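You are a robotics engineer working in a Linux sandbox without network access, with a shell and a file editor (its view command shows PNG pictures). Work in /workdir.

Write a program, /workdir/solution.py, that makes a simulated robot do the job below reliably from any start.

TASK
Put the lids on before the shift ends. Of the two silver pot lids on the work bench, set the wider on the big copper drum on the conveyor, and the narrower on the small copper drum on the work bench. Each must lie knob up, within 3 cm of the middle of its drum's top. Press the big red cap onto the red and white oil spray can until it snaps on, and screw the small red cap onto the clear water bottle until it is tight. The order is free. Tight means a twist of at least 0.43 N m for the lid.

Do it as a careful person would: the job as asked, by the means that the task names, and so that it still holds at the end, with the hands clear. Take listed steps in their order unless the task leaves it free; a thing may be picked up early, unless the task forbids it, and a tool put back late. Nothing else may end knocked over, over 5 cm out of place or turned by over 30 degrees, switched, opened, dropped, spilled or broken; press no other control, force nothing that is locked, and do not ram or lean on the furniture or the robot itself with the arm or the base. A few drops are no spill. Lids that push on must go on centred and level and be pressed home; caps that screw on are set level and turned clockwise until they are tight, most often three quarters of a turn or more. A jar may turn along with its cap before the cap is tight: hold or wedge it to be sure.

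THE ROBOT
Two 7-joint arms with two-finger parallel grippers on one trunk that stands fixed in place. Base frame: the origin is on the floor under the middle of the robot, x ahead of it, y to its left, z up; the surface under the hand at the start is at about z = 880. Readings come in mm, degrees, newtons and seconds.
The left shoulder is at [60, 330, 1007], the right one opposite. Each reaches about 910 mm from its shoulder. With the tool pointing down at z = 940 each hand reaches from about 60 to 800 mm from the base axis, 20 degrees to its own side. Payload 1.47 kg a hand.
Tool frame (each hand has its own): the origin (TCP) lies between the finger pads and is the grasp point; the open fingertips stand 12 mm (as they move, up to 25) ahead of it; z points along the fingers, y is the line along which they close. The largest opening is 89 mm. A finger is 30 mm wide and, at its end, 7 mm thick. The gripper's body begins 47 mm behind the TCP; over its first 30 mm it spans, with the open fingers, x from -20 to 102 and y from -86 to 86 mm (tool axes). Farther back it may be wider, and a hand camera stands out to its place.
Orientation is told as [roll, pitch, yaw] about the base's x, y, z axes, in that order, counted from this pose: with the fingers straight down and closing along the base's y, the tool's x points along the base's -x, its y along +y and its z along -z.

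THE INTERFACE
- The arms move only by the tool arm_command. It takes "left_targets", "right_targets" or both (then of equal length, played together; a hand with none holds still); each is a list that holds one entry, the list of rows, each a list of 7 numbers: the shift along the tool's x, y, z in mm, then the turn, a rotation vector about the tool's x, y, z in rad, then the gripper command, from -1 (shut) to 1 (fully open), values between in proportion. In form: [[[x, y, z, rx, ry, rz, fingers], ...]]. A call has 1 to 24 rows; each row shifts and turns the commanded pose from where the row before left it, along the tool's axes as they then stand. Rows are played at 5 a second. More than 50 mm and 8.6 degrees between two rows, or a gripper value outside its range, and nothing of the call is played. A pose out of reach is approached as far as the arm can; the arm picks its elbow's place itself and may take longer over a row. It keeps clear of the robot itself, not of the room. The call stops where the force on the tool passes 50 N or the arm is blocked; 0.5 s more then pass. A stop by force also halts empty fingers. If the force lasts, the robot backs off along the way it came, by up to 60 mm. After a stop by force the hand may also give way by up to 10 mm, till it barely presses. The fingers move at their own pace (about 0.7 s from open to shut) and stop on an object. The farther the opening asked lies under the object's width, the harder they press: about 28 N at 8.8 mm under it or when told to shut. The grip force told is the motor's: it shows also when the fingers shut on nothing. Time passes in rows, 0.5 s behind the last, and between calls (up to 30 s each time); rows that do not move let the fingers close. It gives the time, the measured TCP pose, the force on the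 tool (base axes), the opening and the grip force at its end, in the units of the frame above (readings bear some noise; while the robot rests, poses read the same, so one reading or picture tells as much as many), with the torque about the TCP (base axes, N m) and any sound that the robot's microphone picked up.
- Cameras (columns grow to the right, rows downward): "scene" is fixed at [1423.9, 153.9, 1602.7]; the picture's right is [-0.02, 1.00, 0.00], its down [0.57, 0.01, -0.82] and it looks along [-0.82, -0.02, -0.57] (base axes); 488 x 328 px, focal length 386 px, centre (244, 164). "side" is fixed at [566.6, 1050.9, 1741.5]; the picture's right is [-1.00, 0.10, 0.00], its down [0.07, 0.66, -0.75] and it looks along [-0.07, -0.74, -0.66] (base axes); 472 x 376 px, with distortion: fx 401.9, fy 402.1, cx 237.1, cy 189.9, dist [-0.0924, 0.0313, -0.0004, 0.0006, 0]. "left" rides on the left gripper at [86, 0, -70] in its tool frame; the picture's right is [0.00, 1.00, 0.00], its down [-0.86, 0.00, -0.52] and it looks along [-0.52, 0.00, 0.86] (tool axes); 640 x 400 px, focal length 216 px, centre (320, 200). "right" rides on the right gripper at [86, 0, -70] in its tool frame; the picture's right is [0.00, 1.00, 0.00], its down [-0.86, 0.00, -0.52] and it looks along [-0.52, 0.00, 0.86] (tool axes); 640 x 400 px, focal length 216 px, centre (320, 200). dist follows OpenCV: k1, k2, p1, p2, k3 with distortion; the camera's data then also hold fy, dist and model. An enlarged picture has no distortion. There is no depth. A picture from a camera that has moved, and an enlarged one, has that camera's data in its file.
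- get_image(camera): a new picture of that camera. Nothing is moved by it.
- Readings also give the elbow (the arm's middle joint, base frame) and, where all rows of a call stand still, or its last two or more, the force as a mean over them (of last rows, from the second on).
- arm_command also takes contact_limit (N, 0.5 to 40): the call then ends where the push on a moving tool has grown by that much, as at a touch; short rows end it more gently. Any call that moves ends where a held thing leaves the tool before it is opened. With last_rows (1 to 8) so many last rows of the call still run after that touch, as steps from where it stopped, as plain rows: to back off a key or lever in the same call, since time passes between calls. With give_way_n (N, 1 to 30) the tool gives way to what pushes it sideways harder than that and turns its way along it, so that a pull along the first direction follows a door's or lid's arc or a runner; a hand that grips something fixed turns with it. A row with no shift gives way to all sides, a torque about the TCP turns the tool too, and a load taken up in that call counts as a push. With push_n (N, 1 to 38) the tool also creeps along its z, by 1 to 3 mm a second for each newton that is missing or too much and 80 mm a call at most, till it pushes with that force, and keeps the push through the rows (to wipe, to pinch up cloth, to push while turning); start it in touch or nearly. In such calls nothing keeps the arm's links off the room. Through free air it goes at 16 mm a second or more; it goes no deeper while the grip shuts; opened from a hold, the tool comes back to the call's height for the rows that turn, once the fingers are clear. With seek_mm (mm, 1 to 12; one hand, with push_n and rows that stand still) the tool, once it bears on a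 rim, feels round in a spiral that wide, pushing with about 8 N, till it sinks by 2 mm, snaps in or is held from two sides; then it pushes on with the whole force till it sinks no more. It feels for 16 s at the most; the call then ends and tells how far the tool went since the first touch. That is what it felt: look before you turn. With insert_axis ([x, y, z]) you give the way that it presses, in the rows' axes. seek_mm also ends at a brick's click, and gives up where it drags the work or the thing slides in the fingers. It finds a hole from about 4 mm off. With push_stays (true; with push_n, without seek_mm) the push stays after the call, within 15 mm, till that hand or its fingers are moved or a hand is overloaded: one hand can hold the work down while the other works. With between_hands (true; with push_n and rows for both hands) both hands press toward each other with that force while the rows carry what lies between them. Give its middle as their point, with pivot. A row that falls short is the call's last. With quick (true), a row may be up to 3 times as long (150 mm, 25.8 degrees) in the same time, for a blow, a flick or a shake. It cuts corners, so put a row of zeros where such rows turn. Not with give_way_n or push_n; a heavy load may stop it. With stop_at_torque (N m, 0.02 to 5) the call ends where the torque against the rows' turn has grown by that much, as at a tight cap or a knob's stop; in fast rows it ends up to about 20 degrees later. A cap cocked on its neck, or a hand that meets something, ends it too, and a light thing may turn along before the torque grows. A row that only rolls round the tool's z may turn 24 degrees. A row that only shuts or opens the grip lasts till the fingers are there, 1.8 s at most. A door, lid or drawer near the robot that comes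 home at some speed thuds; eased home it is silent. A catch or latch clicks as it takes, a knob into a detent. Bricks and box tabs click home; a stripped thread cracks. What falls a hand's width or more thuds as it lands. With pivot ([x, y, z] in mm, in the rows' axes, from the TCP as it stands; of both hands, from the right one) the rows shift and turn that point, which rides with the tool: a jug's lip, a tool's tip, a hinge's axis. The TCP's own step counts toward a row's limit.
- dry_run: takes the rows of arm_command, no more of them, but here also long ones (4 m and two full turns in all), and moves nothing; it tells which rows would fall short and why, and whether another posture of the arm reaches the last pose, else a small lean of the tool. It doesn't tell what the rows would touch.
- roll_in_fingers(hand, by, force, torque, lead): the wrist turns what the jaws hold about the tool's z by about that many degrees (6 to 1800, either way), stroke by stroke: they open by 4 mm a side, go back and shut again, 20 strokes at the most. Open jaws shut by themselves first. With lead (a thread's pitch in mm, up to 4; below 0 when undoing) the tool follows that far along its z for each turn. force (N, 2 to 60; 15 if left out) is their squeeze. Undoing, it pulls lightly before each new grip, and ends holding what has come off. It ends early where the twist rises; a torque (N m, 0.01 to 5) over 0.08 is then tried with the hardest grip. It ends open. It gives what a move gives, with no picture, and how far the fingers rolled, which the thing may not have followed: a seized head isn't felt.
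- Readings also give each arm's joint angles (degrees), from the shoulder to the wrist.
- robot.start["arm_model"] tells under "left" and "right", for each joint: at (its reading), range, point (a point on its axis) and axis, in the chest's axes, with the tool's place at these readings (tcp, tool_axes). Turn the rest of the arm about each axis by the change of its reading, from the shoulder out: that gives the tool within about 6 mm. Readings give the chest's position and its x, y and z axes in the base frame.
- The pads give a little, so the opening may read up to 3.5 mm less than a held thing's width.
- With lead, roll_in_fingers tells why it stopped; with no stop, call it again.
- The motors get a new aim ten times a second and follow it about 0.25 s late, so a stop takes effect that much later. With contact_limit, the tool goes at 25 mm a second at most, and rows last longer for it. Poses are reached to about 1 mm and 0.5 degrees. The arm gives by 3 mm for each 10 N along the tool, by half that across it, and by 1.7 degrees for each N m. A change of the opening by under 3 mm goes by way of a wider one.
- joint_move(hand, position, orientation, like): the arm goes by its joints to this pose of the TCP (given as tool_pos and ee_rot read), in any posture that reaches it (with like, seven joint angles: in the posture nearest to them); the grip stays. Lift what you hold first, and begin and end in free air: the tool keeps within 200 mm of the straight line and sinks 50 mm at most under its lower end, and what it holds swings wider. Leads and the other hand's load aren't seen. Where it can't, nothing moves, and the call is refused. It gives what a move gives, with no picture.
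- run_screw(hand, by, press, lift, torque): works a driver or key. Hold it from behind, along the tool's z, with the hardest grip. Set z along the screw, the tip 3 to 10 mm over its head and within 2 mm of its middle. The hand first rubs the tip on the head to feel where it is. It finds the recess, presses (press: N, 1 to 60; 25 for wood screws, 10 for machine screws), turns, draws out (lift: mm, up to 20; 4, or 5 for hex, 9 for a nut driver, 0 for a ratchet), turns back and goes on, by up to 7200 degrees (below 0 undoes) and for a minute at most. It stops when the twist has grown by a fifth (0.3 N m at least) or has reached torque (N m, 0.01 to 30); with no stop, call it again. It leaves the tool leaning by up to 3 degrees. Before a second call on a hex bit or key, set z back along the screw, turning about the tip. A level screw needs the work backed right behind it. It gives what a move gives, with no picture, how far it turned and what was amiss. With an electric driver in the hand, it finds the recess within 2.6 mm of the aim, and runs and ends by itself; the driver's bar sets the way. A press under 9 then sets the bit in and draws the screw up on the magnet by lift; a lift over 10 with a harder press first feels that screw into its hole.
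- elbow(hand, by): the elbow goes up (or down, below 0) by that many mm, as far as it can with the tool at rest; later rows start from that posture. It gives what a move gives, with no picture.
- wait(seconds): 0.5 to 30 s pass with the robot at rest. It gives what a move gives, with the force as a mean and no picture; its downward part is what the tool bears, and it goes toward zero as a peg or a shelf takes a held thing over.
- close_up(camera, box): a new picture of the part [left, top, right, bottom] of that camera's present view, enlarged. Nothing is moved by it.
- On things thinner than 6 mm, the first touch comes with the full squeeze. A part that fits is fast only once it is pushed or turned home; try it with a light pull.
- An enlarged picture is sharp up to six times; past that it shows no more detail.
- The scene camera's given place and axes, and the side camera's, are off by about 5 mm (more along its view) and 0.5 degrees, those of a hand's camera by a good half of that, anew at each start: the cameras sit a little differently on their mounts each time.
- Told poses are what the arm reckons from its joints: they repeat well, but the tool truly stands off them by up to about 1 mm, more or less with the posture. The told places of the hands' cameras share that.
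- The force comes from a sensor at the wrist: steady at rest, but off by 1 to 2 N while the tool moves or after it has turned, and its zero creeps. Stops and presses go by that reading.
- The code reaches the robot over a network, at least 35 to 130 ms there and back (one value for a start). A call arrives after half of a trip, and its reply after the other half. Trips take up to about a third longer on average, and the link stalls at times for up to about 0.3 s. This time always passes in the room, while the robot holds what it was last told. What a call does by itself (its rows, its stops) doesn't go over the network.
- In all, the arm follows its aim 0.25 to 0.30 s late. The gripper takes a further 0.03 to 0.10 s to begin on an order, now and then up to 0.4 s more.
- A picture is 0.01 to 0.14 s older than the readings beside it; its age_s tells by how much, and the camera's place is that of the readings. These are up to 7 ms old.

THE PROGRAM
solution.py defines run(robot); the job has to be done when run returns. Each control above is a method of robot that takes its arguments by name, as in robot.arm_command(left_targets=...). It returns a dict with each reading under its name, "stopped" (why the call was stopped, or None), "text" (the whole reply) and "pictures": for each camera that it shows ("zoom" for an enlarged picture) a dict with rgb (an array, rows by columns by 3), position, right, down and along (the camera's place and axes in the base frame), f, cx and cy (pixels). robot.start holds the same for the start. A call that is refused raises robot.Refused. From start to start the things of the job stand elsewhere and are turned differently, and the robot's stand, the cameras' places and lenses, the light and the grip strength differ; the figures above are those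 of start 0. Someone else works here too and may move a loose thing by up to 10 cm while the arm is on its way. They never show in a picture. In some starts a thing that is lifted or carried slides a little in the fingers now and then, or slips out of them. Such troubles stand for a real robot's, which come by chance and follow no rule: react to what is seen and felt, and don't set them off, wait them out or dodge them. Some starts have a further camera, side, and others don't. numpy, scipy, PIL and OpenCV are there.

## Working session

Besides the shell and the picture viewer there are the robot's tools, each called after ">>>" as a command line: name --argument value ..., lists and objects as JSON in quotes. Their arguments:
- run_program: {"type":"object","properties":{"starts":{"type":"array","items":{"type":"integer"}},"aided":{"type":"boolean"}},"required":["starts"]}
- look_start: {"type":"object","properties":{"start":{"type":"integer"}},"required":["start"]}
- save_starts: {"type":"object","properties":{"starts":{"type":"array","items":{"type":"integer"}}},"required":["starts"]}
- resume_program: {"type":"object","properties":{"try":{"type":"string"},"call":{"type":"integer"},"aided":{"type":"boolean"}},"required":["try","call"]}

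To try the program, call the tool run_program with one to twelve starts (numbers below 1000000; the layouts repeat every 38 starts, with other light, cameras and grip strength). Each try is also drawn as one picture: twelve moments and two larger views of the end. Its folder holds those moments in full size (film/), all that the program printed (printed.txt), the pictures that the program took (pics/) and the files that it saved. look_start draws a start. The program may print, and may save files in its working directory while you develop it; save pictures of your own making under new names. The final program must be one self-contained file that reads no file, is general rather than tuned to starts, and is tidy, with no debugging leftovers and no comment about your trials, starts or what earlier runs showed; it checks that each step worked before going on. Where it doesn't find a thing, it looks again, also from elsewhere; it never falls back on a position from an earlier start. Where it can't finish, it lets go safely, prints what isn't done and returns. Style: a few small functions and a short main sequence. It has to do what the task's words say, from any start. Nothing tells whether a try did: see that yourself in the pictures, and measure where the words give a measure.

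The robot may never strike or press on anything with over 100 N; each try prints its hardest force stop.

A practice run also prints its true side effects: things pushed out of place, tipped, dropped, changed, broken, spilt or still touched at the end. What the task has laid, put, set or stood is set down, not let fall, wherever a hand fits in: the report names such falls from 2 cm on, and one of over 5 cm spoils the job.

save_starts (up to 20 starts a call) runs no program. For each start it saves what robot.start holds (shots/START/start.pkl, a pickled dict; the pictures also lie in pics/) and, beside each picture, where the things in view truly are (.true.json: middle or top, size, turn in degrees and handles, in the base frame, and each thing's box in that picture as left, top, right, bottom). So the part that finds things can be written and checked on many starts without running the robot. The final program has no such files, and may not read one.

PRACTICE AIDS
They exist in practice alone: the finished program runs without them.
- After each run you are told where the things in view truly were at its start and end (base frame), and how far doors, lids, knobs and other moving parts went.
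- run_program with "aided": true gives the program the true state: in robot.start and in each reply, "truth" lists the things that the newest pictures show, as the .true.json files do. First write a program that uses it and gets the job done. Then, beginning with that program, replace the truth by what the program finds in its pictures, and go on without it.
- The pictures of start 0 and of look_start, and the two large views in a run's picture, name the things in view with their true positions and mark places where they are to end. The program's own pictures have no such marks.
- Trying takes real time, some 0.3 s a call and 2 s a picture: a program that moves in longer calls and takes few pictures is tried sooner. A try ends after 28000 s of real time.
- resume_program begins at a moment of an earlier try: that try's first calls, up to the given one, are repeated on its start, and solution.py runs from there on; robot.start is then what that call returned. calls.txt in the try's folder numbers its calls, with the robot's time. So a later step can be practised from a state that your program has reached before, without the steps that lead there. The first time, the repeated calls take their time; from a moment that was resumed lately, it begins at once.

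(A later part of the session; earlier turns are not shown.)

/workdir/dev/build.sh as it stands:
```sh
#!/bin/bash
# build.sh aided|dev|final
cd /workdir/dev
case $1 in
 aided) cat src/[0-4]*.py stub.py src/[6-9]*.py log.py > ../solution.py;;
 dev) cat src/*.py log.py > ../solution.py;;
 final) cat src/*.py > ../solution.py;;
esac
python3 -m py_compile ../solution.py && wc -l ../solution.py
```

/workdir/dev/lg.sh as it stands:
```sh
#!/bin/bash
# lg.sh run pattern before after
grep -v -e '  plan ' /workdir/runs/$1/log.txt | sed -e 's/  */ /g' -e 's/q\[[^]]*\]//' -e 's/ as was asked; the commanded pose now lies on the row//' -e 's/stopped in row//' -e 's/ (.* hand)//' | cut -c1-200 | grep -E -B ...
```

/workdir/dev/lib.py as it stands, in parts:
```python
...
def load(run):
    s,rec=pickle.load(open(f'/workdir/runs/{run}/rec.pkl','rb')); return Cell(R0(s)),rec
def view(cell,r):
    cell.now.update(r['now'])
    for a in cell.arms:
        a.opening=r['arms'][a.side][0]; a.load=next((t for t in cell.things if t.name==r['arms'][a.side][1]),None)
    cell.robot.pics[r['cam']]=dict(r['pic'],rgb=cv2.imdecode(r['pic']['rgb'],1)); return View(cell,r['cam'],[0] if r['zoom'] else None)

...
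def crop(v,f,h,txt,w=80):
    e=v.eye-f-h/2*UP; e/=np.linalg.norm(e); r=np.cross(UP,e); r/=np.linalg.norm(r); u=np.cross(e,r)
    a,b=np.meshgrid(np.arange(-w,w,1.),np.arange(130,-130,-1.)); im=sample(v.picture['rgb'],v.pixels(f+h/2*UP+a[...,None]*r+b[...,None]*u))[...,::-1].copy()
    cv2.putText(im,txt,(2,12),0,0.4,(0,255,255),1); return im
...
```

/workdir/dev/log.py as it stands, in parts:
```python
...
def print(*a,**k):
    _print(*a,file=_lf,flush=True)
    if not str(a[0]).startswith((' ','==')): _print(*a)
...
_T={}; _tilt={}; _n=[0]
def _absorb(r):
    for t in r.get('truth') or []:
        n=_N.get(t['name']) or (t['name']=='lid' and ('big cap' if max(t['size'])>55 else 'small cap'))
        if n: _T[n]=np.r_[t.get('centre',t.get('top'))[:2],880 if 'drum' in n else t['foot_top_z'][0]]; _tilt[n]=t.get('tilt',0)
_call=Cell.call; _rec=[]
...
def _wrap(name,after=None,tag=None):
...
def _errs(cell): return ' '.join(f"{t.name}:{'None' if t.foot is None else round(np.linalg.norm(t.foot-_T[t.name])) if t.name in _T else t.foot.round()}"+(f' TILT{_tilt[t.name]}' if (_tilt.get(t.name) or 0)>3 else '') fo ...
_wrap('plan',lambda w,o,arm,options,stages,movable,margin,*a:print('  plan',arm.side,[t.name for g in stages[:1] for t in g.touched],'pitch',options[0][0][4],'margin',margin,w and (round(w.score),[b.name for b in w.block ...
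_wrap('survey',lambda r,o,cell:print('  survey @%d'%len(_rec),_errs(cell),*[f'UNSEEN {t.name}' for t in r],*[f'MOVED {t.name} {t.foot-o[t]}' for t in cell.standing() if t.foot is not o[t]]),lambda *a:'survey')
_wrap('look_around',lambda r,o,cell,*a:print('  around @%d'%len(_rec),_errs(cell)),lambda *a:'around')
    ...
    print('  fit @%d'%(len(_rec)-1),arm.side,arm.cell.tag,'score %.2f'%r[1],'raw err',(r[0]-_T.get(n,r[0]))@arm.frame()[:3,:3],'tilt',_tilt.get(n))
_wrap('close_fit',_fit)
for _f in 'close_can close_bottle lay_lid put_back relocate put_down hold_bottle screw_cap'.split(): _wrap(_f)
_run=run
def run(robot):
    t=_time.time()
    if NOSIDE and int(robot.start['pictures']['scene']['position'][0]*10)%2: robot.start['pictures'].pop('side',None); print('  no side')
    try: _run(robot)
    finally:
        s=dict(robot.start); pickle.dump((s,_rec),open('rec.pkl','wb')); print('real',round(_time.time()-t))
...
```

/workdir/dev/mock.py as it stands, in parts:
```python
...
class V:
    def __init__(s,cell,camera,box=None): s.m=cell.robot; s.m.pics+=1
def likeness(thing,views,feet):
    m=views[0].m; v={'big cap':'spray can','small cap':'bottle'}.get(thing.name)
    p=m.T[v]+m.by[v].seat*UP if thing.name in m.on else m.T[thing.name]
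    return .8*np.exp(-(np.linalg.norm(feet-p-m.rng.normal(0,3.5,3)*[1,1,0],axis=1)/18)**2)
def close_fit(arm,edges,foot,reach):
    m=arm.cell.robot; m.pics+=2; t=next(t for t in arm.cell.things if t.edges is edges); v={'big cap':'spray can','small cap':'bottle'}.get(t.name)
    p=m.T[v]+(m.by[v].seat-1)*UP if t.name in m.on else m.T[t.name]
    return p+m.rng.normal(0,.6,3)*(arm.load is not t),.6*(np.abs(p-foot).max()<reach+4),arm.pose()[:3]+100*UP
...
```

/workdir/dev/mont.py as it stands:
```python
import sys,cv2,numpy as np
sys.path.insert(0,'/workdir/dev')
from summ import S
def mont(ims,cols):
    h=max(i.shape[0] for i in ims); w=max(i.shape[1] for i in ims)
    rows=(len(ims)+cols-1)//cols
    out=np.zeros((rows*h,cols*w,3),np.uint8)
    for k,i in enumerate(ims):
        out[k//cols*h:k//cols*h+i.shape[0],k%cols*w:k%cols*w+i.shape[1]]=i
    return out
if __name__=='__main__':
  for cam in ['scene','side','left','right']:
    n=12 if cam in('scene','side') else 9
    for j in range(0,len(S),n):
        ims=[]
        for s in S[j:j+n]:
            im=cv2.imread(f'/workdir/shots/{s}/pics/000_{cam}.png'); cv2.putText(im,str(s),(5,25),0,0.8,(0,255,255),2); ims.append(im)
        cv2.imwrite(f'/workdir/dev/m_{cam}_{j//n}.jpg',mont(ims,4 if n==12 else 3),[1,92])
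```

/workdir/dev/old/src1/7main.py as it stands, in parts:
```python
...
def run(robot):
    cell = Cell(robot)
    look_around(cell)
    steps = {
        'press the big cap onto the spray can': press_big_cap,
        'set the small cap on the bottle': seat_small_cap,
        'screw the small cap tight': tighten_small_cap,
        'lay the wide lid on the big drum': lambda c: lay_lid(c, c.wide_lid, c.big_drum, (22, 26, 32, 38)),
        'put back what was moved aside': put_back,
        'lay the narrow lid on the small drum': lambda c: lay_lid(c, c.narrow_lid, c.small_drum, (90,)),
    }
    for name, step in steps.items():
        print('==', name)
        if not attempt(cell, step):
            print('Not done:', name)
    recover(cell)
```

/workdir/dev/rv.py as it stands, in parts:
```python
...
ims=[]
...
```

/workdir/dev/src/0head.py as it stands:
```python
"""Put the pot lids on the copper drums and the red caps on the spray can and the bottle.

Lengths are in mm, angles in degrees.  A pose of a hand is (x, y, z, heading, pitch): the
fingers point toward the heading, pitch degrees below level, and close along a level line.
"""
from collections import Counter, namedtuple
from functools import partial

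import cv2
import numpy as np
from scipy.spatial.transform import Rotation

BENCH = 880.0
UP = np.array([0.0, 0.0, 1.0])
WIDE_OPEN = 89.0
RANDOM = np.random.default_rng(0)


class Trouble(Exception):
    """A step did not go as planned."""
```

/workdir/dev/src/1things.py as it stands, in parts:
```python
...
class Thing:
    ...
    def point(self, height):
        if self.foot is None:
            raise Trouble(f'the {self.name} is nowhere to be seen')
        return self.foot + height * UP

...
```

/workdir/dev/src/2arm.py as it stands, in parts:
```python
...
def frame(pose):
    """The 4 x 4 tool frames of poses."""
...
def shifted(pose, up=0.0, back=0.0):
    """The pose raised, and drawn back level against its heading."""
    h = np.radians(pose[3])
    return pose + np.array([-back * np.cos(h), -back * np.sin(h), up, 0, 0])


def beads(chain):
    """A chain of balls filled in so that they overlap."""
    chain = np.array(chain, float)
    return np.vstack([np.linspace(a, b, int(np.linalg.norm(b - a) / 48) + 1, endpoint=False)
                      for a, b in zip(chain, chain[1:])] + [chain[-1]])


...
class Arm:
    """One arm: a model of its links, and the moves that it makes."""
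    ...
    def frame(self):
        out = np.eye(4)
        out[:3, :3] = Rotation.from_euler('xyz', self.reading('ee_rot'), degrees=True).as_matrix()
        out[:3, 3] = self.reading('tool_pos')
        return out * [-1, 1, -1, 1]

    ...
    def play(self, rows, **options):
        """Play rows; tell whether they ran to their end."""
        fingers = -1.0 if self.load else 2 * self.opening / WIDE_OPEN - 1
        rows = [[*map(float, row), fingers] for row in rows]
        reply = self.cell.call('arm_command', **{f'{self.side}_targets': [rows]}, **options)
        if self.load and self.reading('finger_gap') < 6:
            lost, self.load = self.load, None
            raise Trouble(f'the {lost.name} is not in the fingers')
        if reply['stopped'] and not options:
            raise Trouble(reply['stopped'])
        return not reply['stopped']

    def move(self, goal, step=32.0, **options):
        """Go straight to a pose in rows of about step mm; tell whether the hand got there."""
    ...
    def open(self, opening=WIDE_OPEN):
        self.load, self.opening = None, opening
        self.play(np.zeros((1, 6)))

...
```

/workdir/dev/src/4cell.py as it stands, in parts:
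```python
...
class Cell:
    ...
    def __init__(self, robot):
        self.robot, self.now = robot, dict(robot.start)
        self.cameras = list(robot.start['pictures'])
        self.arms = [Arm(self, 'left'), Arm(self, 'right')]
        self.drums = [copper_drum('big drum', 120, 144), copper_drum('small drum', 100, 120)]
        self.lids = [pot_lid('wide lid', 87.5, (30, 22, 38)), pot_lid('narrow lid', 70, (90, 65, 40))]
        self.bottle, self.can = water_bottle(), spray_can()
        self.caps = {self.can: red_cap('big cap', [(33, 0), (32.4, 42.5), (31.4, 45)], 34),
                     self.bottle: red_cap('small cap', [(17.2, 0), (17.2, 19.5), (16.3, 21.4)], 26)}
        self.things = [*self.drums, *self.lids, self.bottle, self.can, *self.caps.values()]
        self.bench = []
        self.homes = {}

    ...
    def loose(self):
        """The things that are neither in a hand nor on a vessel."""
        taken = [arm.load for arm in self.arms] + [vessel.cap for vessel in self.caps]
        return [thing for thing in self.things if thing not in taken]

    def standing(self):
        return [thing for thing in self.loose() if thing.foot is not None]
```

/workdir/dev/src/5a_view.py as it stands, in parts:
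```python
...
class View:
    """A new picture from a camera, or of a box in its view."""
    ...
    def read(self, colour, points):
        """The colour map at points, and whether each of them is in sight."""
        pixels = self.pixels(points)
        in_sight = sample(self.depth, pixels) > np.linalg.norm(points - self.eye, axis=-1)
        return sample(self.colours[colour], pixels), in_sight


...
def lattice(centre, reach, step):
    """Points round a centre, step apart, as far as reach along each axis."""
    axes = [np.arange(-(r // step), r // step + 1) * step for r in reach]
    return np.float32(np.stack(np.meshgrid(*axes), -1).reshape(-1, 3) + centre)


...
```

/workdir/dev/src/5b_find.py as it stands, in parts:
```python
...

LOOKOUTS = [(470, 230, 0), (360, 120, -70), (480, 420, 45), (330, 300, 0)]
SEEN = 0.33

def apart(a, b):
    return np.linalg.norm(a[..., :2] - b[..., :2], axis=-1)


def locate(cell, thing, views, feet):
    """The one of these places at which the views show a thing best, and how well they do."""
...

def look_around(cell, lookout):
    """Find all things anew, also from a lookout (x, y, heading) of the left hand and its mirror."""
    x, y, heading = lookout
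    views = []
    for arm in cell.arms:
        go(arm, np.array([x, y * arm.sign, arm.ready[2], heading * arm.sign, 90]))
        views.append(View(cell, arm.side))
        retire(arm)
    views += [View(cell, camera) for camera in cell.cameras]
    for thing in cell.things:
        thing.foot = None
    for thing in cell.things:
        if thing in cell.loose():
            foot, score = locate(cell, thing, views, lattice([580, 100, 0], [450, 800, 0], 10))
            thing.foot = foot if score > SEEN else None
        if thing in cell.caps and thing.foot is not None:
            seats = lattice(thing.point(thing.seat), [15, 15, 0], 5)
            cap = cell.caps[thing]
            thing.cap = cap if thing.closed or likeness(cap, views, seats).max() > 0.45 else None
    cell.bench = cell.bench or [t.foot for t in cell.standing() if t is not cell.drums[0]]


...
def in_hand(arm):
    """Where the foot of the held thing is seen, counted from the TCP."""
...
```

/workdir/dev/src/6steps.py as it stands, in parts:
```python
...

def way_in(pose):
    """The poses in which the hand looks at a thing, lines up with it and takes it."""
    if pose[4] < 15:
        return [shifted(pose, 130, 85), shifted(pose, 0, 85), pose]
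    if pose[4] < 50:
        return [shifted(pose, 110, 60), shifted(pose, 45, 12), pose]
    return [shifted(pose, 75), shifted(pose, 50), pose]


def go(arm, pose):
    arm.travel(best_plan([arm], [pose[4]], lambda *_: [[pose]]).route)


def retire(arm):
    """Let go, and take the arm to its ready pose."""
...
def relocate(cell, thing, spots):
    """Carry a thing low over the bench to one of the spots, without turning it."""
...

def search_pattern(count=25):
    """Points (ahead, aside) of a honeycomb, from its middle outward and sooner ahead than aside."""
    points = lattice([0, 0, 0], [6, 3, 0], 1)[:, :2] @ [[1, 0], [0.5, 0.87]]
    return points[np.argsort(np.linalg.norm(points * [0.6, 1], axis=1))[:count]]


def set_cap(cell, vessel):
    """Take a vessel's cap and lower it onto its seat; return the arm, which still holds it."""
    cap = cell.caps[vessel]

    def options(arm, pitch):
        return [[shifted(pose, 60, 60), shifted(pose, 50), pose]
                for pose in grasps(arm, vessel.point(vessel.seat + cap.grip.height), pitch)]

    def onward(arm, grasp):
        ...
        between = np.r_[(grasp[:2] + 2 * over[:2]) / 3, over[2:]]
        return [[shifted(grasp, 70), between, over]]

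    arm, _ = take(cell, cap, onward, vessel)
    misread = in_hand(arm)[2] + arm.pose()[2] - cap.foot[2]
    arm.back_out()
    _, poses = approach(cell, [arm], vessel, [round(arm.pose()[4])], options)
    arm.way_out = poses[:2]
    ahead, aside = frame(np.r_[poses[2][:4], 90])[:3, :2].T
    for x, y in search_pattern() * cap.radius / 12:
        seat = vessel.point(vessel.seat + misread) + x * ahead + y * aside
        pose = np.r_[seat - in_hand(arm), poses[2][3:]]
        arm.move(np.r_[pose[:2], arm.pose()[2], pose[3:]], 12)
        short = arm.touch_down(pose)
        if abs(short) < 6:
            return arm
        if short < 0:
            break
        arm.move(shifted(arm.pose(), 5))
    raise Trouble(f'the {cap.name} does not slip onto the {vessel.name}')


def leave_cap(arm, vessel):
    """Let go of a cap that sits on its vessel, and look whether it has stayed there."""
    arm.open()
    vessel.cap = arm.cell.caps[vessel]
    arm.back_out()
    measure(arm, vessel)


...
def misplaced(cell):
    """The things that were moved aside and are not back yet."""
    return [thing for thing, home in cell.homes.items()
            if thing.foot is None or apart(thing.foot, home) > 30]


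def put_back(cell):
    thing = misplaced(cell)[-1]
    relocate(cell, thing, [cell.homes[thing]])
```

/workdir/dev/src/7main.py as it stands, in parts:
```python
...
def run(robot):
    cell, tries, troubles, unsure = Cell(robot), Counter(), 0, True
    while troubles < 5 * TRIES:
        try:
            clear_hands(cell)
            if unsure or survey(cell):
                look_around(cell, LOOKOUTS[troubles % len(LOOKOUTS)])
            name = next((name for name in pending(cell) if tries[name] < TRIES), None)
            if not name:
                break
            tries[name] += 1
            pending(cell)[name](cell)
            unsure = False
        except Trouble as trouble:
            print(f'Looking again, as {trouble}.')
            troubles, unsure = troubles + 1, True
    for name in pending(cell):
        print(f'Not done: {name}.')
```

```bash
cd /workdir/dev && cat > t23.py <<'E'
# t23.py run first last thing : per-view mark scores at the true place
from lib import *
import copy
c,rec=load(sys.argv[1]); a,b=int(sys.argv[2]),int(sys.argv[3]); t=next(t for t in c.things if t.name==sys.argv[4])
V=[view(c,r) for r in rec[a:b]]; f=rec[b-1]['T'][t.name]; feet=lattice(f,[10,10,0],5); ims=[]
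print('all',likeness(t,V,feet).max(),f)
for v,r in zip(V,rec[a:b]):
    s=[]
    for m in t.marks:
        u=copy.copy(t); u.marks=[m]; s.append(likeness(u,[v],feet).max())
    print(r['cam'],np.round(s,2)); ims.append(crop(v,f,t.height,r['cam']))
cv2.imwrite('v.jpg',np.hstack(ims))
E
OMP_NUM_THREADS=1 python3 t23.py 016_start78 31 36 'spray can'; OMP_NUM_THREADS=1 python3 rv.py 2>&1 | tail -1; cat rv.py
```

```text
all 0.3662614779072495 [339. -20. 880.]
left [0.51 0.25 0.19]
right [0.   0.24 0.02]
scene [0.49 0.51 0.44]
right [0.51 0.57 0.54]
left [0.54 0.62 0.62]
IndexError: list index out of range
# rv.py rec.pkl out cols scale filter-expr
import sys,pickle,cv2,numpy as np
sys.path.insert(0,'/workdir/dev')
from mont import mont
ims=[]
for f in sys.argv[1].split(','):
  s,rec=pickle.load(open(f'/workdir/runs/{f}/rec.pkl','rb'))
  for i,r in enumerate(rec):
    if eval(sys.argv[4],dict(r,i=i)):
        im=cv2.imdecode(r['pic']['rgb'],1)[...,::-1]; h=int(sys.argv[3]); sc=h/im.shape[0]
        im=cv2.resize(im,None,fx=sc,fy=sc,interpolation=cv2.INTER_AREA); cv2.putText(im,f"{f[4:]} {i} {r['cam']} {r['tag']}",(3,14),0,0.45,(0,255,255),1); ims.append(im)
cv2.imwrite('/workdir/dev/v.jpg',mont(ims,int(sys.argv[2])),[1,92]); print(len(ims))
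```

```bash
cd /workdir/dev && python3 - <<'E'
p='src/5b_find.py'; s=open(p).read()
i=s.index('def look_around'); j=s.index('def close_fit')
s=s[:i]+'''def aligned_view(cell, camera):
    """A view in which a fixed camera's place is corrected by where it sees the known things."""
    view = View(cell, camera)
    if camera not in ('left', 'right'):
        shifts = lattice([0, 0, 0], [36, 36, 0], 4)
        match = sum(likeness(t, [view], shifts + np.float32(t.foot)) for t in cell.standing())
        view.eye -= shifts[np.argmax(match - np.linalg.norm(shifts, axis=1) / 500)]
    return view


def survey(cell, more_views=()):
    """Follow the things that have moved, with more views anywhere; return those not seen."""
    views, unseen = [*more_views, *[aligned_view(cell, camera) for camera in cell.cameras]], []
    for thing in cell.loose() if more_views else cell.standing():
        stayed = 0
        if thing.foot is not None:
            _, stayed = locate(cell, thing, views, lattice(thing.foot, [10, 10, 0], 5))
        area = WORK_AREA if more_views else (thing.foot, [130, 130, 0])
        foot, moved = locate(cell, thing, views, lattice(*area, 10))
        if moved > max(SEEN, 1.5 * stayed):
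            thing.foot = foot
        elif stayed < SEEN / 2:
            unseen.append(thing)
    return unseen


def look_around(cell):
    """Survey the work area from one lookout after another, till all things are seen."""
    for x, y, heading in islice(cell.lookouts, 3):
        views = []
        for arm in cell.arms:
            go(arm, np.array([x, y * arm.sign, arm.ready[2], heading * arm.sign, 90]))
            views.append(View(cell, arm.side))
            retire(arm)
            views.append(View(cell, arm.side))
        unseen = survey(cell, views[::2])
        for vessel, cap in cell.caps.items():
            if vessel not in unseen and not vessel.closed:
                seats = lattice(vessel.point(vessel.seat), [15, 15, 0], 5)
                vessel.cap = cap if likeness(cap, views, seats).max() > 0.45 else None
        if all(thing.foot is not None and thing not in unseen for thing in cell.loose()):
            break
    cell.bench = cell.bench or [t.foot for t in cell.standing() if t is not cell.drums[0]]


'''+s[j:]
s=s.replace("LOOKOUTS = [(470, 230, 0), (360, 120, -70), (480, 420, 45), (330, 300, 0)]\n","WORK_AREA = [580, 100, 0], [450, 800, 0]\n")
open(p,'w').write(s)
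p='src/4cell.py'; s=open(p).read()
s=s.replace("        self.bench = []\n","        self.lookouts = cycle([(470, 230, 0), (360, 120, -70), (480, 420, 45), (330, 300, 0)])\n        self.bench = []\n")
open(p,'w').write(s)
p='src/0head.py'; s=open(p).read()
s=s.replace("from functools import partial\n","from functools import partial\nfrom itertools import cycle, islice\n")
open(p,'w').write(s)
p='src/7main.py'; s=open(p).read()
s=s.replace("look_around(cell, LOOKOUTS[troubles % len(LOOKOUTS)])","look_around(cell)")
open(p,'w').write(s)
p='src/2arm.py'; s=open(p).read()
s=s.replace("lost, self.load = self.load, None\n","lost, self.load.foot, self.load = self.load, None, None\n")
open(p,'w').write(s)
p='src/6steps.py'; s=open(p).read()
i=s.index('def search_pattern'); j=s.index('def set_cap')
s=s[:i]+'''def next_aim(misses, play):
    """The likeliest offset of a seat from where it is seen, after misses at other offsets."""
    aims = lattice([0, 0, 0], [8 * play, 8 * play, 0], play / 4)
    odds = np.exp(-apart(aims, 0 * UP) / (2.5 * play))
    for miss in misses:
        odds *= 1 - 0.9 * np.exp(-(apart(aims, miss) / play) ** 2)
    return aims[odds.argmax()]


'''+s[j:]
i=s.index("    ahead, aside = frame"); j=s.index("        arm.move(np.r_[pose[:2], arm.pose()[2]")
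s=s[:i]+'''    misses = []
    while len(misses) < 30:
        centred = vessel.point(vessel.seat + misread) - in_hand(arm)
        pose = np.r_[centred + next_aim(misses, cap.radius / 16), poses[2][3:]]
'''+s[j:]
s=s.replace("""            break
        arm.move(shifted(arm.pose(), 5))""","""            break
        misses.append(arm.pose()[:3] - centred)
        arm.move(shifted(arm.pose(), 5))""")
s=s.replace("""    vessel.cap = arm.cell.caps[vessel]
""","""    vessel.cap = arm.cell.caps[vessel]
    vessel.cap.foot = None
""")
open(p,'w').write(s)
p='log.py'; s=open(p).read()
s=s.replace("lambda r,o,cell:print('  survey @%d'%len(_rec),_errs(cell),*[f'UNSEEN {t.name}' for t in r],*[f'MOVED {t.name} {t.foot-o[t]}' for t in cell.standing() if t.foot is not o[t]])","lambda r,o,cell,*a:print('  survey @%d'%len(_rec),_errs(cell),*[f'UNSEEN {t.name}' for t in r],*[f'MOVED {t.name} {t.foot-o[t]}' for t in cell.standing() if t.foot is not o[t] and o[t] is not None])")
s=s.replace("_wrap('close_fit',_fit)","""_wrap('close_fit',_fit)
_td=Arm.touch_down; _na=next_aim; _aim=[None]
def next_aim(m,play): _aim[0]=_na(m,play); return _aim[0]
def _touch(arm,pose):
    r=_td(arm,pose)
    if _aim[0] is not None: print('  peck',arm.load.name,'pitch',round(pose[4]),'HIT' if abs(r)<6 else 'miss',((arm.pose()-pose)[:3]+_aim[0])@frame(np.r_[pose[:4],90])[:3,:3])
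    _aim[0]=None; return r
Arm.touch_down=_touch""")
s=s.replace("""        if n: _T[n]=np.r_""","""        if n in _T and np.linalg.norm(_T[n][:2]-t.get('centre',t.get('top'))[:2])>15 and abs(_T[n][2]-880)<2 and t.get('foot_top_z',[880])[0]<882: print('  TRULY shifted',n,_T[n],t.get('centre',t.get('top')),'tilt',t.get('tilt'))
        if n: _T[n]=np.r_""")
open(p,'w').write(s)
p='mock.py'; s=open(p).read()
s=s.replace("s.m=cell.robot; s.m.pics+=1","s.m=cell.robot; s.m.pics+=1; s.eye=np.zeros(3)")
open(p,'w').write(s)
E
timeout 570 python3 mock.py 0,1,6,7,12,14 mmdd 0 && ./build.sh dev
```

```text
0/0 ok  456s cpu38 p178 [12, 5, 2, 1]  drop big cap >tle >can move big cap t104 drop bottle move small cap t203 >can >tle >can {'the big cap is not in the fingers.': 1, 'the bottle is not in the fingers.': 1}
1/0 ok  298s cpu17 p128 [2, 4, 0, 0]  drop small cap move spray can t168 move spray can t287 {'the small cap is not in the fingers.': 1}
6/0 ok  456s cpu44 p186 [13, 6, 2, 1]  drop small cap move narrow lid t124 >tle >can drop spray can >tle >can move narrow lid t187 >tle >can {'the small cap is not in the fingers.': 1, 'the spray can is not in the fingers.': 1}
7/0 ok  322s cpu22 p130 [8, 4, 3, 0]  >tle move narrow lid t199 move spray can t273 >tle drop bottle {'the bottle is not in the fingers.': 1}
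12/0 ok  404s cpu22 p164 [8, 5, 0, 0]  drop big cap move narrow lid t99 drop big cap >can move narrow lid t293 >can {'the big cap is not in the fingers.': 2}
14/0 ok  470s cpu26 p194 [13, 5, 1, 49]  drop small cap move bottle t130 drop small cap >tle >can move spray can t255 >can >tle {'the small cap is not in the fingers.': 2}
1090 ../solution.py
```

```bash
cd /workdir/dev && python3 - <<'E'
p='src/6steps.py'; s=open(p).read()
i=s.index('def way_in'); j=s.index('def go(')
w=s[i:j]; s=s[:i]+s[j:]
s=s.replace("""    relocate(cell, thing, [cell.homes[thing]])
""","""    relocate(cell, thing, [cell.homes[thing]])
    if thing not in misplaced(cell):
        del cell.homes[thing]
""")
open(p,'w').write(s)
p='src/2arm.py'; s=open(p).read()
s=s.replace("def beads(",w+"def beads(")
s=s.replace("lost, self.load.foot, self.load = self.load, None, None\n","lost, self.load, self.way_out = self.load, None, way_in(self.pose())[:2]\n            lost.foot = np.r_[self.pose()[:2], BENCH]\n")
open(p,'w').write(s)
E
./build.sh dev
```

```text
1093 ../solution.py
```

>>> run_program --starts '[80,82,83,85,86,87,88,89]' --aided true

```text
start 80: the program ran to its end; ended at 466 s after 333 calls; force stops 0; side effects: none; picture: runs/017_start80/film.png
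truly, at the start (base frame, mm): metal lid middle [633.0, -70.0, 911.0], turned -90.0 degrees; second copper drum top top [953.0, -244.0, 1024.0], turned -60.0 degrees; small pot lid middle [333.0, 163.0, 911.0], turned -31.0 degrees; drum small top top [610.0, 200.0, 1000.0], turned -130.0 degrees; penetrating oil can middle [348.0, -26.0, 961.0], turned 146.0 degrees; rinse water bottle middle [478.0, -262.0, 1001.0], turned 92.0 degrees; lid middle [380.0, -170.0, 903.0], turned -90.0 degrees; lid middle [600.0, -280.0, 891.0], turned -90.0 degrees
truly, at the end (base frame, mm): metal lid middle [940.0, -245.0, 1055.0], turned -160.0 degrees; second copper drum top top [953.0, -244.0, 1024.0], turned -60.0 degrees; small pot lid middle [606.0, 197.0, 1031.0], turned -13.0 degrees; drum small top top [610.0, 200.0, 1000.0], turned -130.0 degrees; penetrating oil can middle [348.0, -23.0, 961.0], turned 146.0 degrees; rinse water bottle middle [478.0, -263.0, 1001.0], turned 91.0 degrees; lid middle [478.0, -263.0, 1116.0], turned 22.0 degrees; bolt middle [488.0, 500.0, 889.0], turned -90.0 degrees; sanding block middle [570.0, 420.0, 895.0], turned -10.0 degrees; bolt middle [488.0, 590.0, 889.0], turned -83.0 degrees; small copper drum middle [610.0, 200.0, 940.0], turned -90.0 degrees
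real 715

start 82: the program ran to its end; ended at 316 s after 227 calls; force stops 0; side effects: none; picture: runs/017_start82/film.png
truly, at the start (base frame, mm): metal lid middle [591.0, 25.0, 911.0], turned 148.0 degrees; second copper drum top top [918.0, -128.0, 1024.0], turned -154.0 degrees; small pot lid middle [319.0, 99.0, 911.0], turned 114.0 degrees; drum small top top [610.0, 300.0, 1000.0], turned -130.0 degrees; penetrating oil can middle [368.0, -174.0, 961.0], turned 160.0 degrees; rinse water bottle middle [259.0, -96.0, 1001.0], turned 123.0 degrees; lid middle [380.0, -70.0, 903.0], turned -90.0 degrees
truly, at the end (base frame, mm): metal lid middle [910.0, -126.0, 1055.0], turned -156.0 degrees; second copper drum top top [918.0, -128.0, 1024.0], turned -154.0 degrees; small pot lid middle [607.0, 304.0, 1031.0], turned 134.0 degrees; drum small top top [610.0, 300.0, 1000.0], turned -130.0 degrees; penetrating oil can middle [366.0, -174.0, 961.0], turned 160.0 degrees; rinse water bottle middle [257.0, -97.0, 1001.0], turned 122.0 degrees; lid middle [366.0, -174.0, 1033.0], turned 51.0 degrees; lid middle [257.0, -97.0, 1116.0], turned -5.0 degrees; small copper drum middle [610.0, 300.0, 940.0], turned -90.0 degrees; sanding block middle [570.0, 520.0, 895.0], turned -10.0 degrees; bolt middle [488.0, 600.0, 889.0], turned -90.0 degrees
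real 510

start 83: the program ran to its end; ended at 545 s after 483 calls; force stops 0; side effects: none; picture: runs/017_start83/film.png
truly, at the start (base frame, mm): metal lid middle [500.0, -17.0, 911.0], turned 128.0 degrees; second copper drum top top [921.0, -142.0, 1024.0], turned 124.0 degrees; small pot lid middle [247.0, 124.0, 911.0], turned 150.0 degrees; drum small top top [498.0, 250.0, 1000.0], turned -38.0 degrees; penetrating oil can middle [213.0, -39.0, 961.0], turned -56.0 degrees; rinse water bottle middle [211.0, -198.0, 1001.0], turned 142.0 degrees; small copper drum middle [498.0, 250.0, 940.0], turned 2.0 degrees; lid middle [330.0, -120.0, 903.0], turned -90.0 degrees; lid middle [550.0, -230.0, 891.0], turned -90.0 degrees
truly, at the end (base frame, mm): metal lid middle [921.0, -142.0, 1055.0], turned -180.0 degrees; second copper drum top top [921.0, -142.0, 1024.0], turned 124.0 degrees; small pot lid middle [501.0, 251.0, 1031.0], turned -148.0 degrees; drum small top top [499.0, 250.0, 1000.0], turned -38.0 degrees; penetrating oil can middle [214.0, -38.0, 961.0], turned -57.0 degrees; rinse water bottle middle [212.0, -197.0, 1001.0], turned 134.0 degrees; lid middle [212.0, -197.0, 1116.0], turned -6.0 degrees; small copper drum middle [499.0, 250.0, 940.0], turned 2.0 degrees; sanding block middle [520.0, 470.0, 895.0], turned -10.0 degrees; bolt middle [438.0, 550.0, 889.0], turned -90.0 degrees
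Looking again, as the narrow lid is not in the fingers.
real 870

start 85: the program ran to its end; ended at 371 s after 269 calls; force stops 0; side effects: none; picture: runs/017_start85/film.png
truly, at the start (base frame, mm): metal lid middle [664.0, 84.0, 911.0], turned 93.0 degrees; second copper drum top top [922.0, 224.0, 1024.0], turned 79.0 degrees; small pot lid middle [349.0, 463.0, 911.0], turned 94.0 degrees; drum small top top [633.0, 322.0, 1000.0], turned 45.0 degrees; penetrating oil can middle [379.0, -122.0, 961.0], turned -149.0 degrees; rinse water bottle middle [491.0, -332.0, 1001.0], turned -129.0 degrees; lid middle [430.0, -20.0, 903.0], turned -90.0 degrees; small copper drum middle [633.0, 322.0, 940.0], turned 85.0 degrees
truly, at the end (base frame, mm): metal lid middle [922.0, 216.0, 1055.0], turned 63.0 degrees; second copper drum top top [922.0, 224.0, 1024.0], turned 79.0 degrees; small pot lid middle [633.0, 323.0, 1031.0], turned 54.0 degrees; drum small top top [633.0, 322.0, 1000.0], turned 45.0 degrees; penetrating oil can middle [380.0, -121.0, 961.0], turned -149.0 degrees; rinse water bottle middle [490.0, -332.0, 1001.0], turned -132.0 degrees; lid middle [490.0, -332.0, 1115.0], turned -8.0 degrees; lid middle [380.0, -121.0, 1033.0], turned -133.0 degrees; small copper drum middle [633.0, 322.0, 940.0], turned 85.0 degrees
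solution.py:538: RuntimeWarning: divide by zero encountered in divide
  spread = (profile[..., 0] - nearer[..., None]) / (toward[..., 2:] - profile[..., 1])
Looking again, as the wide lid is not in the fingers.
real 568

start 86: the program ran to its end; ended at 299 s after 227 calls; force stops 0; side effects: none; picture: runs/017_start86/film.png
truly, at the start (base frame, mm): metal lid middle [515.0, 117.0, 911.0], turned -95.0 degrees; second copper drum top top [878.0, -32.0, 1024.0], turned -54.0 degrees; small pot lid middle [282.0, 475.0, 911.0], turned -53.0 degrees; drum small top top [509.0, 348.0, 1000.0], turned 141.0 degrees; penetrating oil can middle [224.0, 113.0, 961.0], turned 145.0 degrees; rinse water bottle middle [270.0, -153.0, 1001.0], turned -71.0 degrees; small copper drum middle [509.0, 348.0, 940.0], turned -179.0 degrees; lid middle [330.0, -20.0, 903.0], turned -90.0 degrees
truly, at the end (base frame, mm): metal lid middle [868.0, -26.0, 1055.0], turned 166.0 degrees; second copper drum top top [878.0, -32.0, 1024.0], turned -54.0 degrees; small pot lid middle [509.0, 350.0, 1031.0], turned -89.0 degrees; drum small top top [509.0, 348.0, 1000.0], turned 141.0 degrees; penetrating oil can middle [223.0, 114.0, 961.0], turned 145.0 degrees; rinse water bottle middle [269.0, -154.0, 1001.0], turned -73.0 degrees; lid middle [269.0, -154.0, 1116.0], turned 2.0 degrees; small copper drum middle [509.0, 348.0, 940.0], turned -179.0 degrees; lid middle [223.0, 114.0, 1033.0], turned -90.0 degrees; sanding block middle [520.0, 570.0, 895.0], turned -10.0 degrees
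real 509

start 87: the program ran to its end; ended at 348 s after 263 calls; force stops 0; side effects: none; picture: runs/017_start87/film.png
truly, at the start (base frame, mm): metal lid middle [583.0, 30.0, 911.0], turned -90.0 degrees; second copper drum top top [922.0, -89.0, 1024.0], turned 135.0 degrees; small pot lid middle [263.0, 273.0, 911.0], turned 42.0 degrees; drum small top top [543.0, 269.0, 1000.0], turned -59.0 degrees; penetrating oil can middle [421.0, -29.0, 961.0], turned 55.0 degrees; rinse water bottle middle [244.0, -254.0, 1001.0], turned -60.0 degrees; small copper drum middle [543.0, 269.0, 940.0], turned -19.0 degrees; lid middle [330.0, -70.0, 903.0], turned -90.0 degrees; lid middle [550.0, -180.0, 891.0], turned -90.0 degrees
truly, at the end (base frame, mm): metal lid middle [912.0, -94.0, 1055.0], turned -170.0 degrees; second copper drum top top [922.0, -89.0, 1024.0], turned 135.0 degrees; small pot lid middle [543.0, 270.0, 1031.0], turned 6.0 degrees; drum small top top [543.0, 269.0, 1000.0], turned -59.0 degrees; penetrating oil can middle [420.0, -32.0, 961.0], turned 55.0 degrees; rinse water bottle middle [244.0, -251.0, 1001.0], turned -60.0 degrees; lid middle [244.0, -251.0, 1116.0], turned -21.0 degrees; small copper drum middle [543.0, 269.0, 940.0], turned -19.0 degrees; sanding block middle [520.0, 520.0, 895.0], turned -10.0 degrees; bolt middle [438.0, 600.0, 889.0], turned -90.0 degrees
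real 523

start 88: the program ran to its end; ended at 603 s after 538 calls; force stops 0; side effects: none; picture: runs/017_start88/film.png
truly, at the start (base frame, mm): metal lid middle [583.0, 91.0, 911.0], turned 51.0 degrees; second copper drum top top [911.0, -129.0, 1024.0], turned 134.0 degrees; small pot lid middle [393.0, 413.0, 911.0], turned -162.0 degrees; drum small top top [610.0, 350.0, 1000.0], turned -130.0 degrees; penetrating oil can middle [417.0, -159.0, 961.0], turned -91.0 degrees; rinse water bottle middle [456.0, -268.0, 1001.0], turned 36.0 degrees; lid middle [380.0, -20.0, 903.0], turned -90.0 degrees; lid middle [600.0, -130.0, 891.0], turned -90.0 degrees; small copper drum middle [610.0, 350.0, 940.0], turned -90.0 degrees
truly, at the end (base frame, mm): metal lid middle [910.0, -137.0, 1055.0], turned -44.0 degrees; second copper drum top top [911.0, -129.0, 1024.0], turned 134.0 degrees; small pot lid middle [617.0, 347.0, 1031.0], turned -174.0 degrees; drum small top top [610.0, 350.0, 1000.0], turned -130.0 degrees; penetrating oil can middle [419.0, -159.0, 961.0], turned -91.0 degrees; rinse water bottle middle [455.0, -269.0, 1001.0], turned 36.0 degrees; lid middle [455.0, -269.0, 1115.0], turned -24.0 degrees; lid middle [419.0, -159.0, 1033.0], turned 171.0 degrees; small copper drum middle [610.0, 350.0, 940.0], turned -90.0 degrees
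Looking again, as the small cap does not slip onto the bottle.
Looking again, as the small cap is not in the fingers.
real 959

start 89: the program ran to its end; ended at 348 s after 252 calls; force stops 0; side effects: none; picture: runs/017_start89/film.png
truly, at the start (base frame, mm): metal lid middle [549.0, 5.0, 911.0], turned -82.0 degrees; second copper drum top top [912.0, -170.0, 1024.0], turned -79.0 degrees; small pot lid middle [243.0, 144.0, 911.0], turned -156.0 degrees; drum small top top [560.0, 250.0, 1000.0], turned -130.0 degrees; penetrating oil can middle [227.0, -104.0, 961.0], turned -151.0 degrees; rinse water bottle middle [413.0, -413.0, 1001.0], turned -21.0 degrees; lid middle [330.0, -120.0, 903.0], turned -90.0 degrees; small copper drum middle [560.0, 250.0, 940.0], turned -90.0 degrees
truly, at the end (base frame, mm): metal lid middle [911.0, -159.0, 1055.0], turned -145.0 degrees; second copper drum top top [912.0, -170.0, 1024.0], turned -79.0 degrees; small pot lid middle [562.0, 252.0, 1031.0], turned -147.0 degrees; drum small top top [560.0, 250.0, 1000.0], turned -130.0 degrees; penetrating oil can middle [229.0, -104.0, 961.0], turned -150.0 degrees; rinse water bottle middle [413.0, -416.0, 1001.0], turned -20.0 degrees; lid middle [413.0, -416.0, 1116.0], turned -6.0 degrees; small copper drum middle [560.0, 250.0, 940.0], turned -90.0 degrees; sanding block middle [520.0, 470.0, 895.0], turned -10.0 degrees; bolt middle [438.0, 550.0, 889.0], turned -90.0 degrees; lid middle [229.0, -104.0, 1033.0], turned -87.0 degrees
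Looking again, as the narrow lid is not in the fingers.
real 525
```

```bash
cd /workdir/dev; cat > st.py <<'E'
import sys,glob,re,numpy as np,collections
sc=collections.defaultdict(list)
for d in sorted(sum([glob.glob(f'/workdir/runs/{p}*/') for p in sys.argv[1].split(',')],[])):
    L=open(d+'log.txt').read().splitlines(); o=[]; n=0; t=0
    for l in L:
        if m:=re.match(r'  #(\d+) ',l): t=m[1]
        if 'no side' in l: o.append('noside')
        if 'peck' in l:
            n+=1
            if 'HIT' in l:
                if n>1 or 'small' in l: o.append(f"{l.split()[1]}x{n} p{l.split()[4]} {' '.join(l.split('[')[1].split()[:2])}")
                n=0
        if m:=re.search(r'fit @(\d+) \w+ (.*) score ([\d.]+)',l): sc[m[2]].append((float(m[3]),d.split('/')[-2][9:]+'@'+m[1]))
        if m:=re.search(r'rolled: ([\d]+)',l): o.append('roll'+m[1])
        if m:=re.search(r"\['(.*)'\]",l):
            if 'rolled' not in l and m[1]!='heard: snap': o.append(f'#{t} '+m[1][:90])
        if 'MOVED' in l: o.append(f'#{t} '+re.sub(' +',' ',l[l.index('MOVED'):]))
        if 'TRULY' in l: o.append(f'#{t} '+re.sub(' +',' ',l[7:]))
        if 'None' in l and 'survey' in l: o.append(f'#{t} None')
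        if '== relocate' in l: o.append('>'+l.split()[2][:3])
        if 'Looking' in l: o.append(f'#{t} !'+l[22:60])
    print(d.split('/')[-2],f"looks{sum('around' in l for l in L)}",'; '.join(o))
if len(sys.argv)>2:
  for k,v in sc.items(): print(k,len(v),'med',np.median([a for a,_ in v]),sorted(v)[:3])
E
python3 st.py 017 s; ls /workdir/runs/017_start88
```

```text
017_start80 looks1 #19 big cap; #19 big cap; #41 spray can; #67 small cap; #67 small cap'] pitch 90.0 margin 12 (63, ['bottle; #67 small cap; #67 small cap; #88 bottle; smallx1 p72 -0.5 0.3; #111 bottle'] pitch 6.0 margin 12 (-75, ['spray can; >spr; #111 spray can; #111 spray can; #130  shifted spray can [347. -24. 880.] [362.0, 2.0, 961.0] tilt 0; #136 bottle; #147 bottle; roll263; #174 wide lid; #174 wide lid'] pitch 30.0 margin 12 (49, ['bottle; #174 wide lid; #174 wide lid'] pitch 22.0 margin 12 (49, ['bottle; #174 wide lid; #174 wide lid; >bot; #174 bottle; #174 bottle; #174 bottle; #174 bottle; #197  shifted bottle [ 478. -262. 880.] [478.0, 46.0, 1001.0] tilt 0; #202 wide lid; #202 wide lid; #216 big drum; #235 narrow lid; #235 narrow lid; #253 small drum; >bot; #273 bottle; #273 bottle; #273 bottle; #273 bottle; #295  shifted bottle [478. 46. 880.] [478.0, -263.0, 1001.0] tilt 0; >spr; #300 spray can; #300 spray can; #323  shifted spray can [362. 2. 880.] [348.0, -23.0, 961.0] tilt 0
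017_start82 looks1 #19 big cap; #19 big cap'] pitch 90.0 margin 12 (44, ['bottle; #40 spray can; #67 small cap; #67 small cap; #87 bottle; smallx1 p90 -0.9 -0.1; #110 bottle; #110 bottle'] pitch 6.0 margin 12 (-78, ['spray can; #121 bottle; roll224; #149 wide lid; #149 wide lid; #167 big drum; #185 narrow lid; #185 narrow lid; #203 small drum
017_start83 looks2 #19 big cap; #19 big cap; #42 spray can; #69 small cap; #69 small cap; #90 bottle; smallx27 p90 -2.1 0.2; #270 bottle'] pitch 6.0 margin 12 (-81, ['spray can; #270 bottle; #283 bottle; roll248; #311 wide lid; #311 wide lid'] pitch 30.0 margin 12 (48, ['bottle; #311 wide lid; #311 wide lid'] pitch 22.0 margin 12 (43, ['bottle; #311 wide lid; #311 wide lid; >bot; #311 bottle; #311 bottle; #334  shifted bottle [ 214. -197. 880.] [293.0, -187.0, 1001.0] tilt 0; #339 wide lid; #339 wide lid; #353 big drum; #373 narrow lid; #373 narrow lid; #391 small drum; #393 heard: thud; #393 !narrow lid is not in the fingers.; #401  shifted narrow lid [247. 124. 880.] [316.0, 160.0, 911.0] tilt 0; #412 MOVED narrow lid [-134.5 -69. 0. ]; #412 narrow lid; #412 narrow lid; #431 small drum; >bot; #451 bottle; #451 bottle; #474  shifted bottle [ 293. -187. 880.] [212.0, -197.0, 1001.0] tilt 0
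017_start85 looks2 noside; #19 big cap; #19 big cap; #39 spray can; #64 small cap; #64 small cap; #84 bottle; smallx4 p90 -1.4 0.7; #124 bottle; #135 bottle; roll255; #162 wide lid; #162 wide lid; #178 big drum; #179 heard: thud; #179 !wide lid is not in the fingers.; #187  shifted wide lid [664. 84. 880.] [651.0, 48.0, 911.0] tilt 0; #198 MOVED wide lid [-76.5 20. 0. ]; #198 wide lid; #198 wide lid; #214 big drum; #232 narrow lid; #232 narrow lid; #248 small drum
017_start86 looks1 #19 big cap; #19 big cap; #40 spray can; #66 small cap; #66 small cap; #87 bottle; smallx1 p90 -1.1 0.7; #110 bottle; #110 bottle; #121 bottle; roll244; #148 wide lid; #148 wide lid; #166 big drum; #185 narrow lid; #185 narrow lid; #203 small drum
017_start87 looks1 noside; #20 big cap; #20 big cap; #41 spray can; #67 small cap; #67 small cap; #86 bottle; smallx1 p90 0.1 0.1; #108 bottle; #118 bottle; roll239; #145 wide lid; #145 wide lid'] pitch 30.0 margin 12 (45, ['bottle; #145 wide lid; #145 wide lid'] pitch 22.0 margin 12 (44, ['bottle; #145 wide lid; #145 wide lid; >bot; #145 bottle; #145 bottle; #166  shifted bottle [ 244. -254. 880.] [308.0, -68.0, 1001.0] tilt 0; #171 wide lid; #171 wide lid; #184 big drum; #202 narrow lid; #202 narrow lid; #217 small drum; >bot; #235 bottle; #235 bottle; #255  shifted bottle [308. -68. 880.] [244.0, -251.0, 1001.0] tilt 0
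017_start88 looks2 noside; #19 big cap; #19 big cap; #38 spray can; #63 small cap; #63 small cap; #82 bottle; #271 !small cap does not slip onto the bottl; #278 !small cap is not in the fingers.; #298 small cap; #298 small cap; #319 bottle; smallx37 p90 -1.9 1.3; #378 bottle'] pitch 6.0 margin 12 (-75, ['spray can; >spr; #378 spray can; #378 spray can; #395  shifted spray can [ 418. -158. 880.] [416.0, 10.0, 961.0] tilt 0; #401 bottle; #412 bottle; roll262; #439 wide lid; #439 wide lid; #456 big drum; #475 narrow lid; #475 narrow lid; #490 small drum; >spr; #509 spray can; #509 spray can; #529  shifted spray can [416. 10. 880.] [419.0, -159.0, 961.0] tilt 0
017_start89 looks2 noside; #19 big cap; #19 big cap; #39 spray can; #65 small cap; #65 small cap; #84 bottle; smallx2 p90 -1. 0.4; #112 bottle; #122 bottle; roll256; #148 wide lid; #148 wide lid; #164 big drum; #181 narrow lid; #181 narrow lid; #195 !narrow lid is not in the fingers.; #215 narrow lid; #215 narrow lid; #231 small drum
measure big cap 24 med 0.66 [(0.58, '83@13'), (0.58, '87@11'), (0.59, '88@11')]
held big cap 16 med 0.525 [(0.47, '87@13'), (0.49, '80@15'), (0.49, '80@23')]
measure spray can 8 med 0.54 [(0.5, '86@21'), (0.51, '85@18'), (0.53, '80@21')]
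measure small cap 53 med 0.59 [(0.49, '83@181'), (0.49, '87@100'), (0.51, '83@183')]
held small cap 83 med 0.48 [(0.38, '83@37'), (0.39, '88@122'), (0.39, '88@126')]
measure bottle 9 med 0.65 [(0.58, '83@43'), (0.58, '85@37'), (0.63, '89@37')]
measure wide lid 17 med 0.71 [(0.65, '85@67'), (0.68, '83@131'), (0.69, '85@79')]
measure big drum 8 med 0.59 [(0.56, '89@70'), (0.58, '82@79'), (0.58, '88@166')]
measure narrow lid 18 med 0.605 [(0.54, '86@89'), (0.56, '89@95'), (0.57, '89@90')]
measure small drum 8 med 0.59 [(0.56, '83@171'), (0.56, '89@97'), (0.57, '85@101')]
calls.txt
film
film.png
log.txt
pics
printed.txt
rec.pkl
solution.py
```

```bash
cd /workdir/dev && sed -i "s/    for l in L:/    for l in L:\n        if l.startswith('  plan'): continue/; s/if 'TRULY' in l: /if 'TRULY' in l and not (o and o[-1][0]=='>'): /" st.py && for r in 83 88; do ./lg.sh 017_start$r 'measure bottle' | head -2;  ./lg.sh 017_start$r 'in hand|held small' | grep -v '^--' | sed -n '3,6p;31,32p;55,56p'; ./lg.sh 017_start$r 'peck small' | grep -v '^--' | sed -e 's/.*\[ *//' -e 's/\]//' | tr '\n' '|'; echo; done; ./lg.sh 017_start88 'does not slip' 2 10
```

```text
 fit @43 right measure bottle score 0.58 raw err [3.6 3.3 5.5] tilt 0
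 measure bottle [ 207.5 -202. 880. ] err [-3.5 -4. 0. ]
 fit @37 right held small cap score 0.38 raw err [ 1.4 2.8 -0.3] tilt 0
 in hand [-0.8 2.7 25.4]
 fit @45 right held small cap score 0.52 raw err [1.2 2.4 0.9] tilt 1
 in hand [-1.3 2.8 23. ]
 fit @71 right held small cap score 0.47 raw err [0.6 3. 2.2] tilt 0
 in hand [-1.9 2.6 24.5]
 fit @95 right held small cap score 0.49 raw err [1.1 2.2 1. ] tilt 0
 in hand [-1.4 2.9 19.9]
0.2 0.1 -14. |-1.2 -0.8 -13.9|-0.7 0.9 -13. |0.6 -1. -12.8|1.3 0.4 -13.4|1.2 1.9 -15.9|-2.8 0.5 -13.1|-0.4 -2.6 -13.4|2.3 -1.1 -13.1|-1.1 1.7 -14.5|-3.4 -1.5 -12.4|3.2 0.4 -15.3|1.3 -2.4 -14.3|-0.2 2.8 -14.5|-1.8 -1.8 -13.8|-2.7 2.2 -18.7|3.4 1.3 -16.1|1.9 4.1 -18.9|3.1 -3. -13.4|-2.1 -4.1 -19.7|0.5 -3.9 -19. |-1.7 3.8 -19.5|4.4 -1.1 -14. |2.5 2.7 -20.6|-4.4 0.1 -14.1|-0.2 4.4 -19.2|-2.1 0.2 0.7|
 fit @37 right measure bottle score 0.65 raw err [ 1.3 -2.2 4.6] tilt 0
 measure bottle [ 459. -268.4 880. ] err [ 3. -0.4 0. ]
 fit @32 right held small cap score 0.45 raw err [ 0.9 -2.1 3.7] tilt 0
 in hand [-3.2 -2.2 30.5]
 fit @39 right held small cap score 0.52 raw err [-1. -2.9 5.6] tilt 0
 in hand [-4.5 -2.3 29.3]
 fit @65 right held small cap score 0.52 raw err [ 0.5 -2.2 4.1] tilt 1
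 in hand [-3.4 -2.1 23.9]
 fit @89 right held small cap score 0.52 raw err [ 0.4 -1.9 3.9] tilt 1
 in hand [-3.5 -2.1 24.2]
-0.2 -0.2 -9.5|0.8 0.4 -13.4|-1.3 1.3 -12.9|0.6 -1.9 -14.5|-1.6 -1. -14.5|0.9 1.2 -12.9|2.2 -0.7 -13.3|0. 2.4 -12.9|-2.2 0.4 -13.1|-1.5 -2.4 -18.5|2.6 1. -12.5|2.4 -1.8 -15.7|1.9 2.5 -14.9|-1.6 2.1 -17.7|-0.2 -2.7 -18. |-3.2 -2. -12.8|-3. 1.6 -14.9|1.7 -2.9 -18.4|-3.5 -0.6 -14. |-1. 3.9 -17.3|4.5 -0.7 -14.6|0.4 -1.5 -13.2|1.4 3.6 -17. |0.4 -4.2 -18.9|3.6 1.9 -12.8|-2.2 -3.5 -19. |-2.6 2.6 -19. |3.7 -2.4 -14.8|-4.7 0.8 -12.8|3.1 3.4 -19.2|0.4 -0.9 -14.8|-0.3 0.8 -15.1|-1.3 -0.4 -18.3|1.5 0.2 -15.7|1.3 1.8 -21.2|-1. -2.3 -14.9|-1.9 1.3 0.1|
 peck small cap pitch 90 miss [ 3.1 3.4 -19.2]
 #271 [252] arm r [ 458.3 -277. 1152.9 -51.6 90.3] F[ 0.2 -0.1 -0.3] Mz-0.01 gap 34.1  
Looking again, as the small cap does not slip onto the bottle.
== put_down right
 #272 [253] arm r [ 459.4 -268.5 1183. -51.6 89.9] F[ 0.5 -0.3 -0.1] Mz-0.01 gap 34.1  
 #273 [254] arm r [ 421.2 -220.5 1194.5 -51.6 89.7] F[ 0. -0.1 -0.1] Mz-0.01 gap 34.1  
 #274 [256] arm r [ 503.3 -150.8 1169.7 -65.9 89.8] F[0.2 0.7 0. ] Mz0.0 gap 34.1  
 #275 [258] arm r [ 584.6 -82.3 1144.2 -79.4 89.6] F[ 0.1 0.3 -0.1] Mz0.01 gap 34.1  
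 #276 [260] arm r [584.3 -81.4 950.9 -79.9 89.9] F[ 0.4 -0.1 -0.3] Mz0.01 gap 34.1  
 #277 [262] arm r [584.5 -81.2 925.6 -79.9 89.9] F[-0.2 0.1 -0.1] Mz0.0 gap 34.1  4 
 #278 [262] arm r [584.8 -80.8 926.4 -79.9 89.9] F[0.3 0. 0. ] Mz0.01 gap 0.0  3  1: TOUCH' 
Looking again, as the small cap is not in the fingers.
 #279 [264] arm r [585.1 -80.7 926.6 -79.6 89.6] F[ 0.1 -0.1 -0.1] Mz-0.01 gap 88.7  
```

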